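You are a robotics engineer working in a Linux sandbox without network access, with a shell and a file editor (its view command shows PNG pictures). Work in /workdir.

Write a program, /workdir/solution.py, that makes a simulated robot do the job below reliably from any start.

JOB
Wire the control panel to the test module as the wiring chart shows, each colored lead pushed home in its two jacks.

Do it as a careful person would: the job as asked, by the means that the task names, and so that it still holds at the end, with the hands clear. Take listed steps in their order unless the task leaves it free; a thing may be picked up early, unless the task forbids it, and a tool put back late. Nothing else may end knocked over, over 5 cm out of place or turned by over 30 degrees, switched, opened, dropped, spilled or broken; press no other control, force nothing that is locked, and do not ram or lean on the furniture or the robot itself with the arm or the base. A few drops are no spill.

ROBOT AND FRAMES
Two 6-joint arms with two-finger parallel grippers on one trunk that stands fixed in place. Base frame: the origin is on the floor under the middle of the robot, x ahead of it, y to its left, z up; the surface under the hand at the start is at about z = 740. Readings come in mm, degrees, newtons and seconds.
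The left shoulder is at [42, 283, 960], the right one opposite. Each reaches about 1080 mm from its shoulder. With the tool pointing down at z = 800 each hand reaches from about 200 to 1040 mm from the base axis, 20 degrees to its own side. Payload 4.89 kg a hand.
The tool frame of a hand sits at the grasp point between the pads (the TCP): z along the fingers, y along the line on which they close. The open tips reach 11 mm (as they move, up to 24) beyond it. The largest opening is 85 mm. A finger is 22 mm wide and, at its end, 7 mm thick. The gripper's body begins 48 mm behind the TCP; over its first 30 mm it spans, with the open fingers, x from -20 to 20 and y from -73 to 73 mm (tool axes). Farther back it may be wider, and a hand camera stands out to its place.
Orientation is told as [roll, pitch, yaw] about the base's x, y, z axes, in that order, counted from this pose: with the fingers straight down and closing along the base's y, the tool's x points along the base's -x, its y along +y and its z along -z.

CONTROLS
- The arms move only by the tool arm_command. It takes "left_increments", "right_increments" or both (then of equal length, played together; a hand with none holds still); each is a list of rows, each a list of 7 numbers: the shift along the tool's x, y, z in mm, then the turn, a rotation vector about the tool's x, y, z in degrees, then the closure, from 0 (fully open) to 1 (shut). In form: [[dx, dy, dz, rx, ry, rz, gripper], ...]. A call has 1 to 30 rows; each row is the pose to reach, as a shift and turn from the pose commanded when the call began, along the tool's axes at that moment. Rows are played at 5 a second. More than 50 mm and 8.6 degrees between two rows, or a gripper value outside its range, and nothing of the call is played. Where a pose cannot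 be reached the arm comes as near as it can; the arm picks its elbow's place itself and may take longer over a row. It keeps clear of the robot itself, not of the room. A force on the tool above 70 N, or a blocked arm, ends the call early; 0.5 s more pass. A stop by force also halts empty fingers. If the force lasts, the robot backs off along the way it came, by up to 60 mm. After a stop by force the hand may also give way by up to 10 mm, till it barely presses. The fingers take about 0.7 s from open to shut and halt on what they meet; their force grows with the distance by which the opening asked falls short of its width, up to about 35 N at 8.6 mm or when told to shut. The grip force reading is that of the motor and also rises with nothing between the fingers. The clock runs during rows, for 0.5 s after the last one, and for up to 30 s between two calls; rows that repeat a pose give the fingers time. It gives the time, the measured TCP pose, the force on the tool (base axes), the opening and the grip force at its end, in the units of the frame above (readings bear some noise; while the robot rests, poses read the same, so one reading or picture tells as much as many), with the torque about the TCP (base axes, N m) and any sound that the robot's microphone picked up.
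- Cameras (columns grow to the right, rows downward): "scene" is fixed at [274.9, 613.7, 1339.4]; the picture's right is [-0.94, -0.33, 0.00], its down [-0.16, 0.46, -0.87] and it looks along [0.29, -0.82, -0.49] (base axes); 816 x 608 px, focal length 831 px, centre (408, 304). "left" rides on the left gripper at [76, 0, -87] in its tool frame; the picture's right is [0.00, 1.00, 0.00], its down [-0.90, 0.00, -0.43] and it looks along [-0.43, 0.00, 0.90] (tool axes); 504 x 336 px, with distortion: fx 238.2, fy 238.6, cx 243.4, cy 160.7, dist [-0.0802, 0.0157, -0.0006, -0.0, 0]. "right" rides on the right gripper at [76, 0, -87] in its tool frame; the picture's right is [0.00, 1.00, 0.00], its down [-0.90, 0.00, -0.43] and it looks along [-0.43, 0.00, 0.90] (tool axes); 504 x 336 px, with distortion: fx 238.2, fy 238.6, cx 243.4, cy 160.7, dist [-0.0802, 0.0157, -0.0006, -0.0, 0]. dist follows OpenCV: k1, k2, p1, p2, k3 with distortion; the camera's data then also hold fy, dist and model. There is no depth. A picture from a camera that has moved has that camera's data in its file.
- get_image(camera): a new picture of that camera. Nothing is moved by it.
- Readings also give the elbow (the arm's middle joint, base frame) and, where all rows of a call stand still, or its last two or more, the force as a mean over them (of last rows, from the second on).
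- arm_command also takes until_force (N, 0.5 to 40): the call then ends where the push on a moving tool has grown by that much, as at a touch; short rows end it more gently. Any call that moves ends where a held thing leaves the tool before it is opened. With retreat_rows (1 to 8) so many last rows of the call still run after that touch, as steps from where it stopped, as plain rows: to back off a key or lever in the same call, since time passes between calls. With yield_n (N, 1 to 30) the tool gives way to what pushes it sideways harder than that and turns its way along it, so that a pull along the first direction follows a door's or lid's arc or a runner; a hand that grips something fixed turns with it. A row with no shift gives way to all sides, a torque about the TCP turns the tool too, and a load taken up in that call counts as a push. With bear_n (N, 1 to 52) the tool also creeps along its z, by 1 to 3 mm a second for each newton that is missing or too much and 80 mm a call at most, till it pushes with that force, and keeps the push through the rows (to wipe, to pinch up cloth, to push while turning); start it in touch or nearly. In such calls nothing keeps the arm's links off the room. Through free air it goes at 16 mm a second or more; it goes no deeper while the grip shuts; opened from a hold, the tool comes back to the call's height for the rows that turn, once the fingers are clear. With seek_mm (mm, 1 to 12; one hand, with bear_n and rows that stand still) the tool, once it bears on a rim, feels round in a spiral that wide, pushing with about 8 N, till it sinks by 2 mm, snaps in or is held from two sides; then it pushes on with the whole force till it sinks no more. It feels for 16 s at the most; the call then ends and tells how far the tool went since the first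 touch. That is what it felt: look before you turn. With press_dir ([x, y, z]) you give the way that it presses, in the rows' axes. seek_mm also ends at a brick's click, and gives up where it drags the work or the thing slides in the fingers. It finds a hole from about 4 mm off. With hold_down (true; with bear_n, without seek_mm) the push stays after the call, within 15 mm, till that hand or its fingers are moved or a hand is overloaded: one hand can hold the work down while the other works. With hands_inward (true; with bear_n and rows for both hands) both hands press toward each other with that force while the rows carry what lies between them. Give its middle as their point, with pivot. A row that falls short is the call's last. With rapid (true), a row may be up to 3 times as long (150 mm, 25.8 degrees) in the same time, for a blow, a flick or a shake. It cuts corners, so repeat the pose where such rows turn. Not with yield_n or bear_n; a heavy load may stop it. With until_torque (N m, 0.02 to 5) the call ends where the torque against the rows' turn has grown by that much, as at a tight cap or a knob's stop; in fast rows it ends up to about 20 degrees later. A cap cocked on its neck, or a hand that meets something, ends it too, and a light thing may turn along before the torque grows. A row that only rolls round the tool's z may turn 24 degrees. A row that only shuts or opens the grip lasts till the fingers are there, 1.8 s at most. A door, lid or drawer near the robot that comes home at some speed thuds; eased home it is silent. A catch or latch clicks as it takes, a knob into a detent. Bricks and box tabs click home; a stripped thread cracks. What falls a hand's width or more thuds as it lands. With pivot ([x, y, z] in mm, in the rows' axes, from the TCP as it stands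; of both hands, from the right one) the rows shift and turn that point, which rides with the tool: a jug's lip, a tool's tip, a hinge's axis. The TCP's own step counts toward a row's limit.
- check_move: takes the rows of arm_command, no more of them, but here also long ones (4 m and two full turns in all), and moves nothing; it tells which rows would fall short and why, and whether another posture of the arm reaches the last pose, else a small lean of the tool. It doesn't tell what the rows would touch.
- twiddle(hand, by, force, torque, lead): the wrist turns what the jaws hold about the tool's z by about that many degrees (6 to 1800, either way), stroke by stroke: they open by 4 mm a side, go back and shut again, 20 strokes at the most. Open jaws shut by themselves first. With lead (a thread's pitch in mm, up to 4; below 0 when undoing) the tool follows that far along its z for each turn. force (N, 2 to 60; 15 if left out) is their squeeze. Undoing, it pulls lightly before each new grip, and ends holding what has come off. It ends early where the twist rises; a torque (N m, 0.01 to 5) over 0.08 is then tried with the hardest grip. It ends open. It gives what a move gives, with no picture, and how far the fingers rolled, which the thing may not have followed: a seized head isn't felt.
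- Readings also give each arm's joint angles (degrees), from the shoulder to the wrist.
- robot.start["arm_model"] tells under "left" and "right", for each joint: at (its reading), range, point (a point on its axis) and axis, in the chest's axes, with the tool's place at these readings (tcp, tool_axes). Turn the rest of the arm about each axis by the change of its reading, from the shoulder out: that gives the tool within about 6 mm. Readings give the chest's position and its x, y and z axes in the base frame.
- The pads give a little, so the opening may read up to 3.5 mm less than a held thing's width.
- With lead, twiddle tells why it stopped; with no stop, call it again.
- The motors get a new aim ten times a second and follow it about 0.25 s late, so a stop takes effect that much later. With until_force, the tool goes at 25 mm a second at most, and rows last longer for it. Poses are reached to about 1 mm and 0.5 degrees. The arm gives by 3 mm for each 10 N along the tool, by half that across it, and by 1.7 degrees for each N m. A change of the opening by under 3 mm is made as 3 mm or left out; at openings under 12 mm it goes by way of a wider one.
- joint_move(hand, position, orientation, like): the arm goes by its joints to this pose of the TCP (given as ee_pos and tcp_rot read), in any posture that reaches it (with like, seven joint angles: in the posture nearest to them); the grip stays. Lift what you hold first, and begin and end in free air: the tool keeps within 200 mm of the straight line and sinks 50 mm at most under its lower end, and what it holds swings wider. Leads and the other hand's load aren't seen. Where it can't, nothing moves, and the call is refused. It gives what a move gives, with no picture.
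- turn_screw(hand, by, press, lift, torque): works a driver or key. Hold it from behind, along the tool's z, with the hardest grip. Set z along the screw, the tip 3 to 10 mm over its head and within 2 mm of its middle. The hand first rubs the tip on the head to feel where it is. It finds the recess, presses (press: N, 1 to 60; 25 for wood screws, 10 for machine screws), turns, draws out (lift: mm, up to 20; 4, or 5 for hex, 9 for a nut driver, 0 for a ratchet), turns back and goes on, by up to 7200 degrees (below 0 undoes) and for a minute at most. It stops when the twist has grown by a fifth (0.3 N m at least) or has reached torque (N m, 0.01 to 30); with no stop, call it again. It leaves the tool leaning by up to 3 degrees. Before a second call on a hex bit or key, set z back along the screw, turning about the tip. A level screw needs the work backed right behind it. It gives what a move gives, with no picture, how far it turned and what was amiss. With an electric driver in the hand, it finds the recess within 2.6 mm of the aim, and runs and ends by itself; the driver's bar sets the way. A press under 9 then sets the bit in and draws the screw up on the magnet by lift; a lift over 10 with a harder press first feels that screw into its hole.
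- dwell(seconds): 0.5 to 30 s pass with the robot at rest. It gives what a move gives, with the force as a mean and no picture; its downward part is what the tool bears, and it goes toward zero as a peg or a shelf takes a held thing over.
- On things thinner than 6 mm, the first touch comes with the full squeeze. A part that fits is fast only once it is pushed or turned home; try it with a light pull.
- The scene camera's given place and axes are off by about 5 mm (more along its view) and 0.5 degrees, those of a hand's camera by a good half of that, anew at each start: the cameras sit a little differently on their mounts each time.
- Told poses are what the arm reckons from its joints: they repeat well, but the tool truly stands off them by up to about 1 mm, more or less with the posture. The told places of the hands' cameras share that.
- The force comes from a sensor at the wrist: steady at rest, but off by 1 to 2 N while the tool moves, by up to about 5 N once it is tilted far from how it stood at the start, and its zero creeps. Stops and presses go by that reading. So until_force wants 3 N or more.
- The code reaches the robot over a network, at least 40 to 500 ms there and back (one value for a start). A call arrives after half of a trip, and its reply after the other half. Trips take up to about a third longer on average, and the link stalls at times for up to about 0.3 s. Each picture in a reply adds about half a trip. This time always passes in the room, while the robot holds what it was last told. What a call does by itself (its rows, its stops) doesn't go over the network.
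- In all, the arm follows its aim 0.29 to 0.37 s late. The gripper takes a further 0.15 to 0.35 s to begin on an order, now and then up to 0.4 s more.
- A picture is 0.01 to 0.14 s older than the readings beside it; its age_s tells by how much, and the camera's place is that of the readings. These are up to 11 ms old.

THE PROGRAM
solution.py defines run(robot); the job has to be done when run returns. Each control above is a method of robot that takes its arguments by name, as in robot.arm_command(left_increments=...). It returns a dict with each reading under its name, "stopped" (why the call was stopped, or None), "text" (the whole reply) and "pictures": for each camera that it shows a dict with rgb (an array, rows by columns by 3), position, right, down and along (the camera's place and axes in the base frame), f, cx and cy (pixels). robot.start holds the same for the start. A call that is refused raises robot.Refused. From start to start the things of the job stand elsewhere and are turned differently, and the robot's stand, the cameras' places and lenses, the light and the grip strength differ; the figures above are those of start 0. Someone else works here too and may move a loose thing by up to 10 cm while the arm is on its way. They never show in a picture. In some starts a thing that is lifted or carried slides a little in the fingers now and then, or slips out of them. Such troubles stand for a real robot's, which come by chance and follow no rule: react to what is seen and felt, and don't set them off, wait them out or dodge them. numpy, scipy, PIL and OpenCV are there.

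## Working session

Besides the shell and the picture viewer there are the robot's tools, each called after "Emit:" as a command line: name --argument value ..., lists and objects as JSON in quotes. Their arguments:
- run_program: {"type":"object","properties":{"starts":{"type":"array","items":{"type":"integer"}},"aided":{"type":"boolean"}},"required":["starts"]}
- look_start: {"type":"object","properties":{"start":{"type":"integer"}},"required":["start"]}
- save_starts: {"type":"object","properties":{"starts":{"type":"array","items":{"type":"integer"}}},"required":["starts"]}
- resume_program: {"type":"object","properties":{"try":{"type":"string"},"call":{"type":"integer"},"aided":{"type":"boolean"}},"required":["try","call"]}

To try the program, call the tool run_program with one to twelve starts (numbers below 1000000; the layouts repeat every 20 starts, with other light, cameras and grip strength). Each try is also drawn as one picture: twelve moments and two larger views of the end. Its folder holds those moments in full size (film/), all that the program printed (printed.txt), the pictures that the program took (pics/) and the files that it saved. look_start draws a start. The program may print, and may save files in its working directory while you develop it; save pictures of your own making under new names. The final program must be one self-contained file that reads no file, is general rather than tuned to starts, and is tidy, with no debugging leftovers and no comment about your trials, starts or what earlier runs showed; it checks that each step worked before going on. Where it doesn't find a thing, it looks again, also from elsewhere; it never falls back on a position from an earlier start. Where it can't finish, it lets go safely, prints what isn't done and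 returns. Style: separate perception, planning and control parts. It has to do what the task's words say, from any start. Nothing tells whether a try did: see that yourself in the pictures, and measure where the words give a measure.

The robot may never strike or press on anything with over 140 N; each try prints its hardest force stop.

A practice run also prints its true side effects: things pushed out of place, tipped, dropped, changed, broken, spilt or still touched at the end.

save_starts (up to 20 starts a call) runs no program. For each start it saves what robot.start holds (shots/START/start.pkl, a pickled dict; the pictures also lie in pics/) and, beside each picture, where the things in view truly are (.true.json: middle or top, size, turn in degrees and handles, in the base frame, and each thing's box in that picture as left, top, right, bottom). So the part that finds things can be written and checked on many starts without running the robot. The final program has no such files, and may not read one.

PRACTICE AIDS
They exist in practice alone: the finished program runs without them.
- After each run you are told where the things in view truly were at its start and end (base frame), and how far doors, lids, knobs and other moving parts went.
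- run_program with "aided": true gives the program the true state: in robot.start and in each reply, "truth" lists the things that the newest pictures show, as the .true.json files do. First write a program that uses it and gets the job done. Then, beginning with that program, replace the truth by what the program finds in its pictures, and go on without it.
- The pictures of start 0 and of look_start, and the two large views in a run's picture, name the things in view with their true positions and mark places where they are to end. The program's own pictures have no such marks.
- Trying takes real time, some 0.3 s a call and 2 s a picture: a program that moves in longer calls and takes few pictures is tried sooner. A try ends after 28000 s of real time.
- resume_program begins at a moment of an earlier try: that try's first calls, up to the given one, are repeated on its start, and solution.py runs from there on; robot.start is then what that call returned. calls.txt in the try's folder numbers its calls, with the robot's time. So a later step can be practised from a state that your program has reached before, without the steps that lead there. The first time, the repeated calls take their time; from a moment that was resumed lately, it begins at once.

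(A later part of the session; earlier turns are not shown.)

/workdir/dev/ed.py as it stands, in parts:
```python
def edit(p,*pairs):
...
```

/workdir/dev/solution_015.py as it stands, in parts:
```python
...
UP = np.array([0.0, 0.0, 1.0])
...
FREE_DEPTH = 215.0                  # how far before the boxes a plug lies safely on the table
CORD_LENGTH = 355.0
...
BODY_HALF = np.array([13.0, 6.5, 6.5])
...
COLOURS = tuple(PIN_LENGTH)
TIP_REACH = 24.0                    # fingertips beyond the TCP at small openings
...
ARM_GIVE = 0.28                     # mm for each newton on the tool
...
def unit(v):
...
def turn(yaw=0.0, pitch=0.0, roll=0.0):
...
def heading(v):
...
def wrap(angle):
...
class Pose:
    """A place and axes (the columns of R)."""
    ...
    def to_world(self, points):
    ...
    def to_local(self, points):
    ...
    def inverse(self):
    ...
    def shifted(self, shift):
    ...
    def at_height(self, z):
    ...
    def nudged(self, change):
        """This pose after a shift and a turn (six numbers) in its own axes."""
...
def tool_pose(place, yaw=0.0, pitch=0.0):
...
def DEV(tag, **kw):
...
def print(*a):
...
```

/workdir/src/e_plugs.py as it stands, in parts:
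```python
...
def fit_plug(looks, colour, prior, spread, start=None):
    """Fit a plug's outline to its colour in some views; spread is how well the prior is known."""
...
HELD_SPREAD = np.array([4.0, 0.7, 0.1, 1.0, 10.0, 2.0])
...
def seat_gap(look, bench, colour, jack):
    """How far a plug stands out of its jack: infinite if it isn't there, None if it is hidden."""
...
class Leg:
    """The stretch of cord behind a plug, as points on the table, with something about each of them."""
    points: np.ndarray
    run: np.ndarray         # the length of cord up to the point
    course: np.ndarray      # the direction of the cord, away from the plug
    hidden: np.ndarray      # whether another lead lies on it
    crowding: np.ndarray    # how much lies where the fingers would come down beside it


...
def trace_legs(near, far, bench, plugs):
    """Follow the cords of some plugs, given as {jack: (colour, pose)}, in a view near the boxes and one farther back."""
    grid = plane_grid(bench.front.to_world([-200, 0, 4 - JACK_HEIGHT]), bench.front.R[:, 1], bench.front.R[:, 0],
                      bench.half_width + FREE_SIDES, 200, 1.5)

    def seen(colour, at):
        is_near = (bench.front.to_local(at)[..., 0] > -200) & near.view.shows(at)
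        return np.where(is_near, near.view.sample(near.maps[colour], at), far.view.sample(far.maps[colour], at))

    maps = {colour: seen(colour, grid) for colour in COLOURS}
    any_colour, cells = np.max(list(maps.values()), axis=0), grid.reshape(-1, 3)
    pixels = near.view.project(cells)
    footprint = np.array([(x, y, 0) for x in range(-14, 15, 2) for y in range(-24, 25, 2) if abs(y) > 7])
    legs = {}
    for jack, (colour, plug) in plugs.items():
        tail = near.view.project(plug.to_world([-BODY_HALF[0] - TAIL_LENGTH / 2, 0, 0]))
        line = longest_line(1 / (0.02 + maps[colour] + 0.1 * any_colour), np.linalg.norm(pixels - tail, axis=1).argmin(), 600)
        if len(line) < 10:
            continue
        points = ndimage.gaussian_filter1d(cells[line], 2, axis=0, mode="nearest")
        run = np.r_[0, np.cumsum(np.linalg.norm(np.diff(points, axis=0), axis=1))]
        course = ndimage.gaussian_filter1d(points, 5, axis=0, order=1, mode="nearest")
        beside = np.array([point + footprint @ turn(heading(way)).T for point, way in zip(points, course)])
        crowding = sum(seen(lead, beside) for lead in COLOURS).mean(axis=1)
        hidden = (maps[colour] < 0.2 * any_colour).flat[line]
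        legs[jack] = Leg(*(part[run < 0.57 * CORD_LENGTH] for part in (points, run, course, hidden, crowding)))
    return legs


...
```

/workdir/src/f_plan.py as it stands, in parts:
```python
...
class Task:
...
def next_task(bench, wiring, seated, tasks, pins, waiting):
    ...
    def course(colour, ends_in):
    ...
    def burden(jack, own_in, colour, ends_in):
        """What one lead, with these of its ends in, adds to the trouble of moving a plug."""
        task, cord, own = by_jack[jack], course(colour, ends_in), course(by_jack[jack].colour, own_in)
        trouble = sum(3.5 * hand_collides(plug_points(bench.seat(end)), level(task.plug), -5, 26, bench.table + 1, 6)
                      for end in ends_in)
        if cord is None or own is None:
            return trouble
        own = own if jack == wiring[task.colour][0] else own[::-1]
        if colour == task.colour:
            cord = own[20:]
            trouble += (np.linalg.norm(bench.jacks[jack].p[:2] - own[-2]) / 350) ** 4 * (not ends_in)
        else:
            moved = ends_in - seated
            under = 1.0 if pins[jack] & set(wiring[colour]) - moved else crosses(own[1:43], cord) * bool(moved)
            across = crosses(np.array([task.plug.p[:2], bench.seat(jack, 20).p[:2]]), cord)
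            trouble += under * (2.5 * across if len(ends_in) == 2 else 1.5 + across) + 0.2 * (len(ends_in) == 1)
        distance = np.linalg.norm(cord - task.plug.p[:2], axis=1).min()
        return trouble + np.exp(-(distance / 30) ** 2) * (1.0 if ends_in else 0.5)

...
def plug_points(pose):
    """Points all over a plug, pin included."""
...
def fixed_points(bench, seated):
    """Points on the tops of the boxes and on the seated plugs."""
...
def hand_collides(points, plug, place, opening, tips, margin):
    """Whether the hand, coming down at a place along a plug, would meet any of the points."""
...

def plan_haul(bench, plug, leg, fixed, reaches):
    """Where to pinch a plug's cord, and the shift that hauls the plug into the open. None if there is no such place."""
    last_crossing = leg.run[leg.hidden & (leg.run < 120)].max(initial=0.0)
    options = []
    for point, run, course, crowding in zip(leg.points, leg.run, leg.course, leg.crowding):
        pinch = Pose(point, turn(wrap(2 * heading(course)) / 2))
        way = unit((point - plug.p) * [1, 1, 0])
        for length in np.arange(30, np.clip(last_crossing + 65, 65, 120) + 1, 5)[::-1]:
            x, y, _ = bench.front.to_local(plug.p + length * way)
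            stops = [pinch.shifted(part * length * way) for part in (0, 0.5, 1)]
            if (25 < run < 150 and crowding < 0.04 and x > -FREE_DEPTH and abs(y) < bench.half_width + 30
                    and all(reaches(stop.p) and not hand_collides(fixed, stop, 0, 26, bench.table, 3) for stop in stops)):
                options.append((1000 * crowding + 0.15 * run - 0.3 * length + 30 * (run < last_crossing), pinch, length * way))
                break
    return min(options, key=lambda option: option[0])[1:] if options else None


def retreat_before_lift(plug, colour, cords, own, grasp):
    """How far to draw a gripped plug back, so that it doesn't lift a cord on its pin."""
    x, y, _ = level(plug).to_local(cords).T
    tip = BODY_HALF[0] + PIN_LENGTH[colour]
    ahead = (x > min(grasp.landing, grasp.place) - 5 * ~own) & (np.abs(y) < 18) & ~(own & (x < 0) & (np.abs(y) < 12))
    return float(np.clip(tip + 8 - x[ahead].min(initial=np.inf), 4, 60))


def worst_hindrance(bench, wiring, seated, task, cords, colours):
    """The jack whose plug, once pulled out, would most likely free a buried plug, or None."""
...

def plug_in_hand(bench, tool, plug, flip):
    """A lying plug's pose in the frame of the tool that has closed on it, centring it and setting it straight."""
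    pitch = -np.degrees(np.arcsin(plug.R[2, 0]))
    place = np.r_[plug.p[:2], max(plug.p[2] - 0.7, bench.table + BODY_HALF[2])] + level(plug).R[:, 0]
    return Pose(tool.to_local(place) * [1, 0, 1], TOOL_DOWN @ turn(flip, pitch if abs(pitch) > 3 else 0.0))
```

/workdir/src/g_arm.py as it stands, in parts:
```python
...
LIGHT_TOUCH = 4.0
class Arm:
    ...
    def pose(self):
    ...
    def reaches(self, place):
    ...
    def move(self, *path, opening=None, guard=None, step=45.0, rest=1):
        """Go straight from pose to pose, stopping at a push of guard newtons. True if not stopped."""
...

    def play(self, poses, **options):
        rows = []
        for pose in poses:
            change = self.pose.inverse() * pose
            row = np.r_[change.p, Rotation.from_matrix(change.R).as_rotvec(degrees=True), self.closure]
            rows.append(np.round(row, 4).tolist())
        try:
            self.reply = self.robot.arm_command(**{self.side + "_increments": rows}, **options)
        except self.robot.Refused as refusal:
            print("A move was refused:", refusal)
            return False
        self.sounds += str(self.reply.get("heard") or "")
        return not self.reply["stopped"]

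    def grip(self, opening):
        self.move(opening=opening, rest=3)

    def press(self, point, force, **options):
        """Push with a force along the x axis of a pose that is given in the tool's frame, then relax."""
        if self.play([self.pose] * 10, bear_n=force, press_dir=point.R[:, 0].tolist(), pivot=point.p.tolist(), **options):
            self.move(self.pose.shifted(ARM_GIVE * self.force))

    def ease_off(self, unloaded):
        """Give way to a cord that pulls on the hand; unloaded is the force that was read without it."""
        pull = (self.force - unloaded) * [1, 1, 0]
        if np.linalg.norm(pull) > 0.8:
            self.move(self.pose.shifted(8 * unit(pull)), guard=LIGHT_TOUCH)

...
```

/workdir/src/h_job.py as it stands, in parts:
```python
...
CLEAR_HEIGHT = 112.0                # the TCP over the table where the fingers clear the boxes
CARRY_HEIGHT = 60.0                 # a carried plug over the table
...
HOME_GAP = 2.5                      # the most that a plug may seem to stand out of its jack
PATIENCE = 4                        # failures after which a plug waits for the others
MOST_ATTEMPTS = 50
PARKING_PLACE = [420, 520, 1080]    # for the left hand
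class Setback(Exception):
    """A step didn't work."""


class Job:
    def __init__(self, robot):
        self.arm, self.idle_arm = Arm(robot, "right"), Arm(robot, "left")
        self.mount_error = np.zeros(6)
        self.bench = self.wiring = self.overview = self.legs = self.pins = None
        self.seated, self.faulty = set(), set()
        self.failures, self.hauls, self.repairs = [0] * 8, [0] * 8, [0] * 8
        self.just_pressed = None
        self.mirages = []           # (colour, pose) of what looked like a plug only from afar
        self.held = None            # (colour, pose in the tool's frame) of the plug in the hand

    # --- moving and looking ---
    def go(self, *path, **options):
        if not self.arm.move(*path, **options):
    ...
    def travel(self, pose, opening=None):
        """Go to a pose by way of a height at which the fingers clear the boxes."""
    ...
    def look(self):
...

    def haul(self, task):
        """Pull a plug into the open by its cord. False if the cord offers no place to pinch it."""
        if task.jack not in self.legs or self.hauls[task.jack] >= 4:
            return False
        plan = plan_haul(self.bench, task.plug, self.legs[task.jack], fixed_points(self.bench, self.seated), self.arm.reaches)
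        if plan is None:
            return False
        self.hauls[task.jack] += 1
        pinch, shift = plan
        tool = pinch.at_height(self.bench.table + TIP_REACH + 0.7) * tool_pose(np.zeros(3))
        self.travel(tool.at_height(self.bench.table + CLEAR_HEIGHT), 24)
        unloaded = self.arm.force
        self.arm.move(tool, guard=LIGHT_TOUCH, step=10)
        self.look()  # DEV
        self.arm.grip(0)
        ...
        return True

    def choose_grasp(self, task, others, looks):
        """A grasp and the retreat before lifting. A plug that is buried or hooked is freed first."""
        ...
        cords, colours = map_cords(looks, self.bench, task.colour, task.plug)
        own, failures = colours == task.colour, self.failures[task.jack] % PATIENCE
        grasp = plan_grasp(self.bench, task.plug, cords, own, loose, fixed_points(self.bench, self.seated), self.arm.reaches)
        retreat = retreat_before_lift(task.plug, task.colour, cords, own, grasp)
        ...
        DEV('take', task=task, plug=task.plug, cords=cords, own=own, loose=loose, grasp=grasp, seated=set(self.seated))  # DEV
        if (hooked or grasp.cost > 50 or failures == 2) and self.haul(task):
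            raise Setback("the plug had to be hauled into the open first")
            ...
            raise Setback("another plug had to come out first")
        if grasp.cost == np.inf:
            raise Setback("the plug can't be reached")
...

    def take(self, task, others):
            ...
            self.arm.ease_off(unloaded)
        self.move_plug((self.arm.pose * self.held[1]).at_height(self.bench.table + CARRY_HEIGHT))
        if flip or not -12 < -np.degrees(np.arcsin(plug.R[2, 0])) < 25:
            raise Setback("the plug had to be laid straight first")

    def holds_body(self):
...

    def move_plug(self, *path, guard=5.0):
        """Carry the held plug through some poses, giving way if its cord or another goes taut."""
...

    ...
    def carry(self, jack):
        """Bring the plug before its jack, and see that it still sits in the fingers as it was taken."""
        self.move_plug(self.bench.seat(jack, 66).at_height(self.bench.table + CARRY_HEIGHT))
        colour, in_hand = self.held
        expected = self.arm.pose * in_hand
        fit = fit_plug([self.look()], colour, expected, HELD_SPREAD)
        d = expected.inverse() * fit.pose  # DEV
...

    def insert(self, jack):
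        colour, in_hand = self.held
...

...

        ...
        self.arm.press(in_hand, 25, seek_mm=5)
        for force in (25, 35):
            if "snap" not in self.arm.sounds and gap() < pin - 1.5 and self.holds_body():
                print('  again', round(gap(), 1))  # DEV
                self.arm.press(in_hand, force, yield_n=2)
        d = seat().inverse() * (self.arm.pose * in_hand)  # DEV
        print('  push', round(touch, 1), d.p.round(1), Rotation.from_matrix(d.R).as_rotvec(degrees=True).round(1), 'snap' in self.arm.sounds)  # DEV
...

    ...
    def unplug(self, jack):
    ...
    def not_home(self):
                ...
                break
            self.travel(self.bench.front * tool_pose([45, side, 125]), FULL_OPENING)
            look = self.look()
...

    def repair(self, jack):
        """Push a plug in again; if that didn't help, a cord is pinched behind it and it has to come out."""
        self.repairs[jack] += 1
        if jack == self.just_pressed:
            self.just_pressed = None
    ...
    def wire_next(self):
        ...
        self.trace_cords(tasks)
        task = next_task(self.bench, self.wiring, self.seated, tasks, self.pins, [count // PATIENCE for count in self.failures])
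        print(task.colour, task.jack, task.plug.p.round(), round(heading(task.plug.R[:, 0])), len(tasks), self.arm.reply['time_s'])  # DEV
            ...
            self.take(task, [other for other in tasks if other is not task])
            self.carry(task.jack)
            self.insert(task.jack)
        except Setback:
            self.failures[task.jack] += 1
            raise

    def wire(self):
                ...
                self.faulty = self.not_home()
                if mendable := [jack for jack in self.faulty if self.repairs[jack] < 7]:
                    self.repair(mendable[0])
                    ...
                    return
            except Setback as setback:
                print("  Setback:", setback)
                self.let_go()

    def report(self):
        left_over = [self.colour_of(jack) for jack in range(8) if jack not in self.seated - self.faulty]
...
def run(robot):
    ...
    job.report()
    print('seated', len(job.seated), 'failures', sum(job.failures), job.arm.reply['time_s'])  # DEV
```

```bash
cd /workdir/dev
python - <<'E'
from ed import edit
edit('e_plugs.py',
('''    footprint = np.array([(x, y, 0) for x in range(-14, 15, 2) for y in range(-24, 25, 2) if abs(y) > 7])
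''','''    footprint = np.array([(x, y, 0) for x in range(-16, 17, 2) for y in range(-24, 25, 2)])
    beside = np.abs(footprint[:, 1]) > 7
'''),
('''        beside = np.array([point + footprint @ turn(heading(way)).T for point, way in zip(points, course)])
        crowding = sum(seen(lead, beside) for lead in COLOURS).mean(axis=1)
''','''        prints = np.array([point + footprint @ turn(heading(way)).T for point, way in zip(points, course)])
        crowding = sum(seen(lead, prints) * (beside | (lead != colour)) for lead in COLOURS).mean(axis=1)
'''),
("how much lies where the fingers would come down beside it","how much else lies where the fingers would come down to pinch it"))
edit('f_plan.py',
('''            trouble += (np.linalg.norm(bench.jacks[jack].p[:2] - own[-2]) / 350) ** 4 * (not ends_in)
''','''            if not ends_in:
                apart = bench.jacks[jack].p[:2] - own[-2]
                spread = apart @ bench.front.R[:2, 1] * (1 if jack == wiring[colour][0] else -1)
                trouble += (np.linalg.norm(apart) / 350) ** 4 + np.clip((50 - spread) / 50, 0, 1.5)
'''),
(("def plan_haul(","def retreat_before_lift"),'''def trail(chain, step, count):
    """The shapes that a chain of points takes while its last one is pulled along, step by step."""
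    chain, links = chain.copy(), np.linalg.norm(np.diff(chain, axis=0), axis=1)
    for _ in range(count):
        chain[-1] += step
        for k in reversed(range(len(links))):
            chain[k] = chain[k + 1] + links[k] * unit(chain[k] - chain[k + 1])
        yield chain.copy()


def plan_haul(bench, task, partner, legs, obstacles, fixed, reaches):
    """The poses between which to haul a cord so that its plug ends in the open, or None.

    partner is the jack of the lead's other plug; obstacles are points on the other leads and plugs.
    """
    leg, plug = legs[task.jack], task.plug.at_height(legs[task.jack].points[0, 2]).p
    last_crossing = leg.run[leg.hidden & (leg.run < 120)].max(initial=0.0)

    def clutter(points, width):
        return np.exp(-(np.linalg.norm(obstacles[:, None, :2] - points[:, :2], axis=2).min(initial=99.0) / width) ** 2)

    def fingers_fit(pose):
        return reaches(pose.p) and not hand_collides(fixed, pose, 0, 26, bench.table, 3)

    options = []
    for k in np.flatnonzero((leg.run > 28) & (leg.run < 160) & (leg.crowding < 0.025))[::4]:
        start = Pose(leg.points[k], turn(wrap(2 * heading(leg.course[k])) / 2))
        base = 800 * leg.crowding[k] + 0.08 * leg.run[k] + 30 * (leg.run[k] < last_crossing)
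        for bend in range(-75, 76, 25) if fingers_fit(start) else ():
            for chain in trail(np.r_[[plug], leg.points[k::-8][::-1]], 10 * turn(bend) @ unit(leg.course[k]), 14):
                end = Pose(chain[-1], turn(wrap(heading(chain[-1] - chain[-2]) - heading(leg.course[k]))) @ start.R)
                x, y, _ = bench.front.to_local(chain[0])
                taut = partner in legs and np.linalg.norm(end.p - legs[partner].points[0]) > CORD_LENGTH - leg.run[k] - 40
                if taut or x < -FREE_DEPTH or abs(y) > bench.half_width + 40 or abs(heading(end.R[:, 0])) > 110 or not fingers_fit(end):
                    break
                askew = abs(heading(bench.front.R.T @ (chain[0] - chain[1])))
                cost = (base + 50 * clutter(chain[:2], 35) + 15 * clutter(np.linspace(start.p, end.p, 8), 20)
                        + 0.04 * np.linalg.norm(end.p - start.p) + 0.03 * abs(bend) + 0.1 * max(askew - 40, 0))
                if np.linalg.norm(chain[0] - plug) > 25:
                    options.append((cost, start, end))
    return min(options, key=lambda option: option[0])[1:] if options else None


'''))
edit('g_arm.py',
(("    def play(self, poses","    def grip("),'''    def play(self, poses, **options):
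        changes = [self.pose.inverse() * pose for pose in poses]
        return self.command([np.r_[c.p, Rotation.from_matrix(c.R).as_rotvec(degrees=True)] for c in changes], **options)

    def command(self, changes, **options):
        rows = [np.round(np.r_[change, self.closure], 4).tolist() for change in changes]
        try:
            self.reply = self.robot.arm_command(**{self.side + "_increments": rows}, **options)
        except self.robot.Refused as refusal:
            print("A move was refused:", refusal)
            return False
        self.sounds += str(self.reply.get("heard") or "")
        return not self.reply["stopped"]

'''),
(("    def press(","    def ease_off"),'''    def press(self, point, force, turns=np.zeros((10, 3)), **options):
        """Push along the x axis of a pose, given in the tool's frame, while turning about it; then relax."""
        changes = np.c_[np.zeros_like(turns), turns @ point.R.T]
        if self.command(changes, bear_n=force, press_dir=point.R[:, 0].tolist(), pivot=point.p.tolist(), **options):
            self.move(self.pose.shifted(ARM_GIVE * self.force))

'''))
edit('f_plan.py',("def plug_in_hand(",'''def rocking(offset, lever, swing):
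    """Turns about a jammed plug's tip: they take out the offset of its rear from the jack's axis, then rock it."""
    straight = np.degrees([0, -offset[2] / lever, offset[1] / lever])
    angles = np.linspace(0, 2 * np.pi, 16)
    rock = swing * np.c_[0 * angles, np.sin(angles) * np.copysign(1, straight[1]), np.sin(2 * angles) / 3]
    return np.r_[np.zeros((3, 3)), np.linspace(0, straight, 6), straight + rock, [straight] * 3]


def plug_in_hand('''))
edit('h_job.py',
(("PATIENCE = 4 ","MOST_ATTEMPTS"),'''PATIENCE = 4                        # failed attempts after which a plug waits for the others
HAUL_ABOVE = (25, 6, -1)            # the grasp cost beyond which a plug is hauled out first, by misses in a row
'''),
('''    """A step didn't work."""

''','''    """A step didn't work."""


class Detour(Setback):
    """Something else had to be done first."""


@dataclass
class Record:
    """How it has gone so far with the plug of one jack."""
    attempts: int = 0
    misses: int = 0         # failed attempts since something was done about them
    hauls: int = 0
    repairs: int = 0

'''),
("        self.failures, self.hauls, self.repairs = [0] * 8, [0] * 8, [0] * 8\n","        self.records = [Record() for _ in range(8)]\n"),
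("of the plug in the hand\n","of the plug in the hand\n        self.lifted_from = None     # the tool's pose before it lifted that plug\n"),
(("    def haul(self, task):","    def choose_grasp"),'''    def haul(self, task, others):
        """Pull a plug into the open by its cord. False if the cord offers no place to pinch it."""
        if task.jack not in self.legs or self.records[task.jack].hauls >= 5:
            return False
        partner = sum(self.wiring[task.colour]) - task.jack
        obstacles = [plug_points(other.plug) for other in others] + [np.empty((0, 3))]
        obstacles += [leg.points[leg.run < (120 if jack == partner else np.inf)] for jack, leg in self.legs.items() if jack != task.jack]
        plan = plan_haul(self.bench, task, partner, self.legs, np.concatenate(obstacles)[::2],
                         fixed_points(self.bench, self.seated), self.arm.reaches)
        if plan is None:
            return False
        self.records[task.jack].hauls += 1
        start, end = (pose.at_height(self.bench.table + TIP_REACH + 0.7) * tool_pose(np.zeros(3)) for pose in plan)
        self.travel(start.at_height(self.bench.table + CLEAR_HEIGHT), 24)
        unloaded = self.arm.force
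        self.arm.move(start, guard=LIGHT_TOUCH, step=10)
        self.look()  # DEV
        self.arm.grip(0)
        print('  haul', start.p[:2].round(), (end.p - start.p)[:2].round(), round(self.arm.pose.p[2] - start.p[2], 1), self.arm.opening)  # DEV
        if not self.arm.move(start.shifted(8 * UP), end.shifted(12 * UP), end.shifted(4 * UP), guard=LIGHT_TOUCH, step=10):
            print('  haul stopped', (self.arm.pose.p - start.p).round())  # DEV
            self.arm.ease_off(unloaded)
        return True

'''),
("        own, failures = colours == task.colour, self.failures[task.jack] % PATIENCE\n","        own, record = colours == task.colour, self.records[task.jack]\n"),
(("        if (hooked or grasp.cost > 50","        if grasp.cost == np.inf"),'''        if (hooked or grasp.cost > HAUL_ABOVE[min(record.misses, 2)]) and self.haul(task, others):
            raise Detour("the plug had to be hauled into the open first")
        hindrance = worst_hindrance(self.bench, self.wiring, self.seated, task, cords, colours)
        if hindrance is not None and (grasp.cost > 150 or record.misses >= 3):
            self.records[hindrance].attempts = (record.attempts // PATIENCE + 2) * PATIENCE
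            self.unplug(hindrance)
            raise Detour("another plug had to come out first")
'''),
('''        self.move_plug((self.arm.pose * self.held[1]).at_height(self.bench.table + CARRY_HEIGHT))
''','''        if grasp.cost > 3:
            self.check_hold()
        self.lifted_from = self.arm.pose
        self.move_plug((self.arm.pose * self.held[1]).at_height(self.bench.table + CARRY_HEIGHT))
'''),
('''raise Setback("the plug had to be laid straight first")''','''raise Detour("the plug had to be laid straight first")'''),
(("    def move_plug(","    def insert("),'''    def check_hold(self):
        """See that the plug sits in the fingers about as it was taken, and allow for a small slide."""
        colour, in_hand = self.held
        expected = self.arm.pose * in_hand
        fit = fit_plug([self.look()], colour, expected, HELD_SPREAD)
        slide = expected.to_local(fit.pose.p)[0]
        d = expected.inverse() * fit.pose  # DEV
        print('  held', d.p.round(1), Rotation.from_matrix(d.R).as_rotvec(degrees=True).round(1), np.round([fit.filled, fit.misfit, fit.tail], 2), self.arm.opening)  # DEV
        DEV('held', task=dict(colour=colour), held=in_hand, tool=self.arm.pose)  # DEV
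        in_hand = in_hand.nudged([slide * (abs(slide) > 3), 0, 0, 0, 0, 0])
        if not (self.holds_body() and fit.sound and -15 < in_hand.inverse().p[0] < 0.5):
            raise Setback("the plug has slid in the fingers")
        self.held = colour, in_hand

    def move_plug(self, *path):
        """Carry the held plug through some poses. If a cord goes taut, take it back to where it lay."""
        unloaded = self.arm.force
        if self.arm.move(*(pose * self.held[1].inverse() for pose in path), guard=5.0, step=15):
            return
        self.arm.ease_off(unloaded)
        if self.holds_body():
            way_back = [self.arm.pose, self.lifted_from] * (np.linalg.norm((self.arm.pose.p - self.lifted_from.p)[:2]) > 15)
            high = self.lifted_from.p[2] + CARRY_HEIGHT - BODY_HALF[2]
            self.arm.move(*(pose.at_height(high) for pose in way_back), self.lifted_from, guard=5.0, step=15)
        raise Setback("the plug was held back or lost on its way")

    # --- putting it in ---
'''),
('''        colour, in_hand = self.held
        pin, seat =''','''        self.move_plug(self.bench.seat(jack, 66).at_height(self.bench.table + CARRY_HEIGHT))
        self.check_hold()
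        colour, in_hand = self.held
        pin, seat ='''),
('''        for force in (25, 35):
''','''        for force, swing in ((22, 3), (28, 6)):
'''),
('''                self.arm.press(in_hand, force, yield_n=2)
''','''                rear, lever = seat().to_local((self.arm.pose * in_hand).to_world([-5, 0, 0])), 5 + BODY_HALF[0] + pin
                self.arm.press(in_hand.nudged([lever - 5, 0, 0, 0, 0, 0]), force, rocking(rear, lever, swing))
'''),
("tool_pose([45, side, 125])","tool_pose([59, side, 135], 0, 8)"),
("        self.repairs[jack] += 1\n","        self.records[jack].repairs += 1\n"),
("[count // PATIENCE for count in self.failures]","[record.attempts // PATIENCE for record in self.records]"),
('''            self.carry(task.jack)
''',''),
('''        except Setback:
            self.failures[task.jack] += 1
''','''        except Setback as setback:
            record = self.records[task.jack]
            record.attempts += 1
            record.misses = 0 if isinstance(setback, Detour) else record.misses + 1
'''),
("if self.repairs[jack] < 7]","if self.records[jack].repairs < 7]"),
("sum(job.failures)","sum(r.attempts for r in job.records)"))
E
sed -n '/def insert/,/def withdraw/p' ../src/h_job.py
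```

```text
    def insert(self, jack):
        self.move_plug(self.bench.seat(jack, 66).at_height(self.bench.table + CARRY_HEIGHT))
        self.check_hold()
        colour, in_hand = self.held
        pin, seat = PIN_LENGTH[colour], functools.partial(self.bench.seat, jack)

        def gap():
            return -seat().to_local((self.arm.pose * in_hand).p)[0]

        self.move_plug(seat(pin + 9).at_height(self.bench.table + CARRY_HEIGHT), seat(pin + 9))
        self.move_plug(seat(pin + 5))
        self.arm.sounds = ""
        self.arm.move(seat(-4) * in_hand.inverse(), guard=LIGHT_TOUCH, step=1.5)
        touch = gap()  # DEV
        self.arm.press(in_hand, 25, seek_mm=5)
        for force, swing in ((22, 3), (28, 6)):
            if "snap" not in self.arm.sounds and gap() < pin - 1.5 and self.holds_body():
                print('  again', round(gap(), 1))  # DEV
                rear, lever = seat().to_local((self.arm.pose * in_hand).to_world([-5, 0, 0])), 5 + BODY_HALF[0] + pin
                self.arm.press(in_hand.nudged([lever - 5, 0, 0, 0, 0, 0]), force, rocking(rear, lever, swing))
        d = seat().inverse() * (self.arm.pose * in_hand)  # DEV
        print('  push', round(touch, 1), d.p.round(1), Rotation.from_matrix(d.R).as_rotvec(degrees=True).round(1), 'snap' in self.arm.sounds)  # DEV
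        astray = np.linalg.norm((self.arm.pose * in_hand).p - seat().p)
        if not self.holds_body() or ("snap" not in self.arm.sounds and astray > 2.5):
            self.withdraw(jack)
            raise Setback("the plug didn't go home")
        self.held = None
        self.seated.add(jack)
        self.arm.grip(RELEASE_OPENING)

    def withdraw(self, jack):
```

```bash
cd /workdir && wc -l src/*.py && ls dev
```

```text
  100 src/a_head.py
   78 src/b_view.py
  101 src/c_jacks.py
   79 src/d_chart.py
  343 src/e_plugs.py
  264 src/f_plan.py
   92 src/g_arm.py
  425 src/h_job.py
 1482 total
base.py
calls.py
cam.py
core.py
data.py
e1.py
e2.py
e3.py
ed.py
gaps.py
lay.pkl
lay.py
loosen.py
moves.py
ov.py
reach.py
rec.py
scenes0.png
scenes1.png
scenes2.png
scenes3.png
scenes4.png
seq.py
sheet.py
show.py
solution_015.py
t2.py
t3.out
t3.pkl
t3.py
t4.py
t5.py
t6.py
t_chart.py
t_col.py
t_plug.py
top.py
v1.py
v2.py
vh.py
vm.py
vp.py
vt.py
vz.py
x1.py
x2.py
z.png
z1.png
z2.png
```

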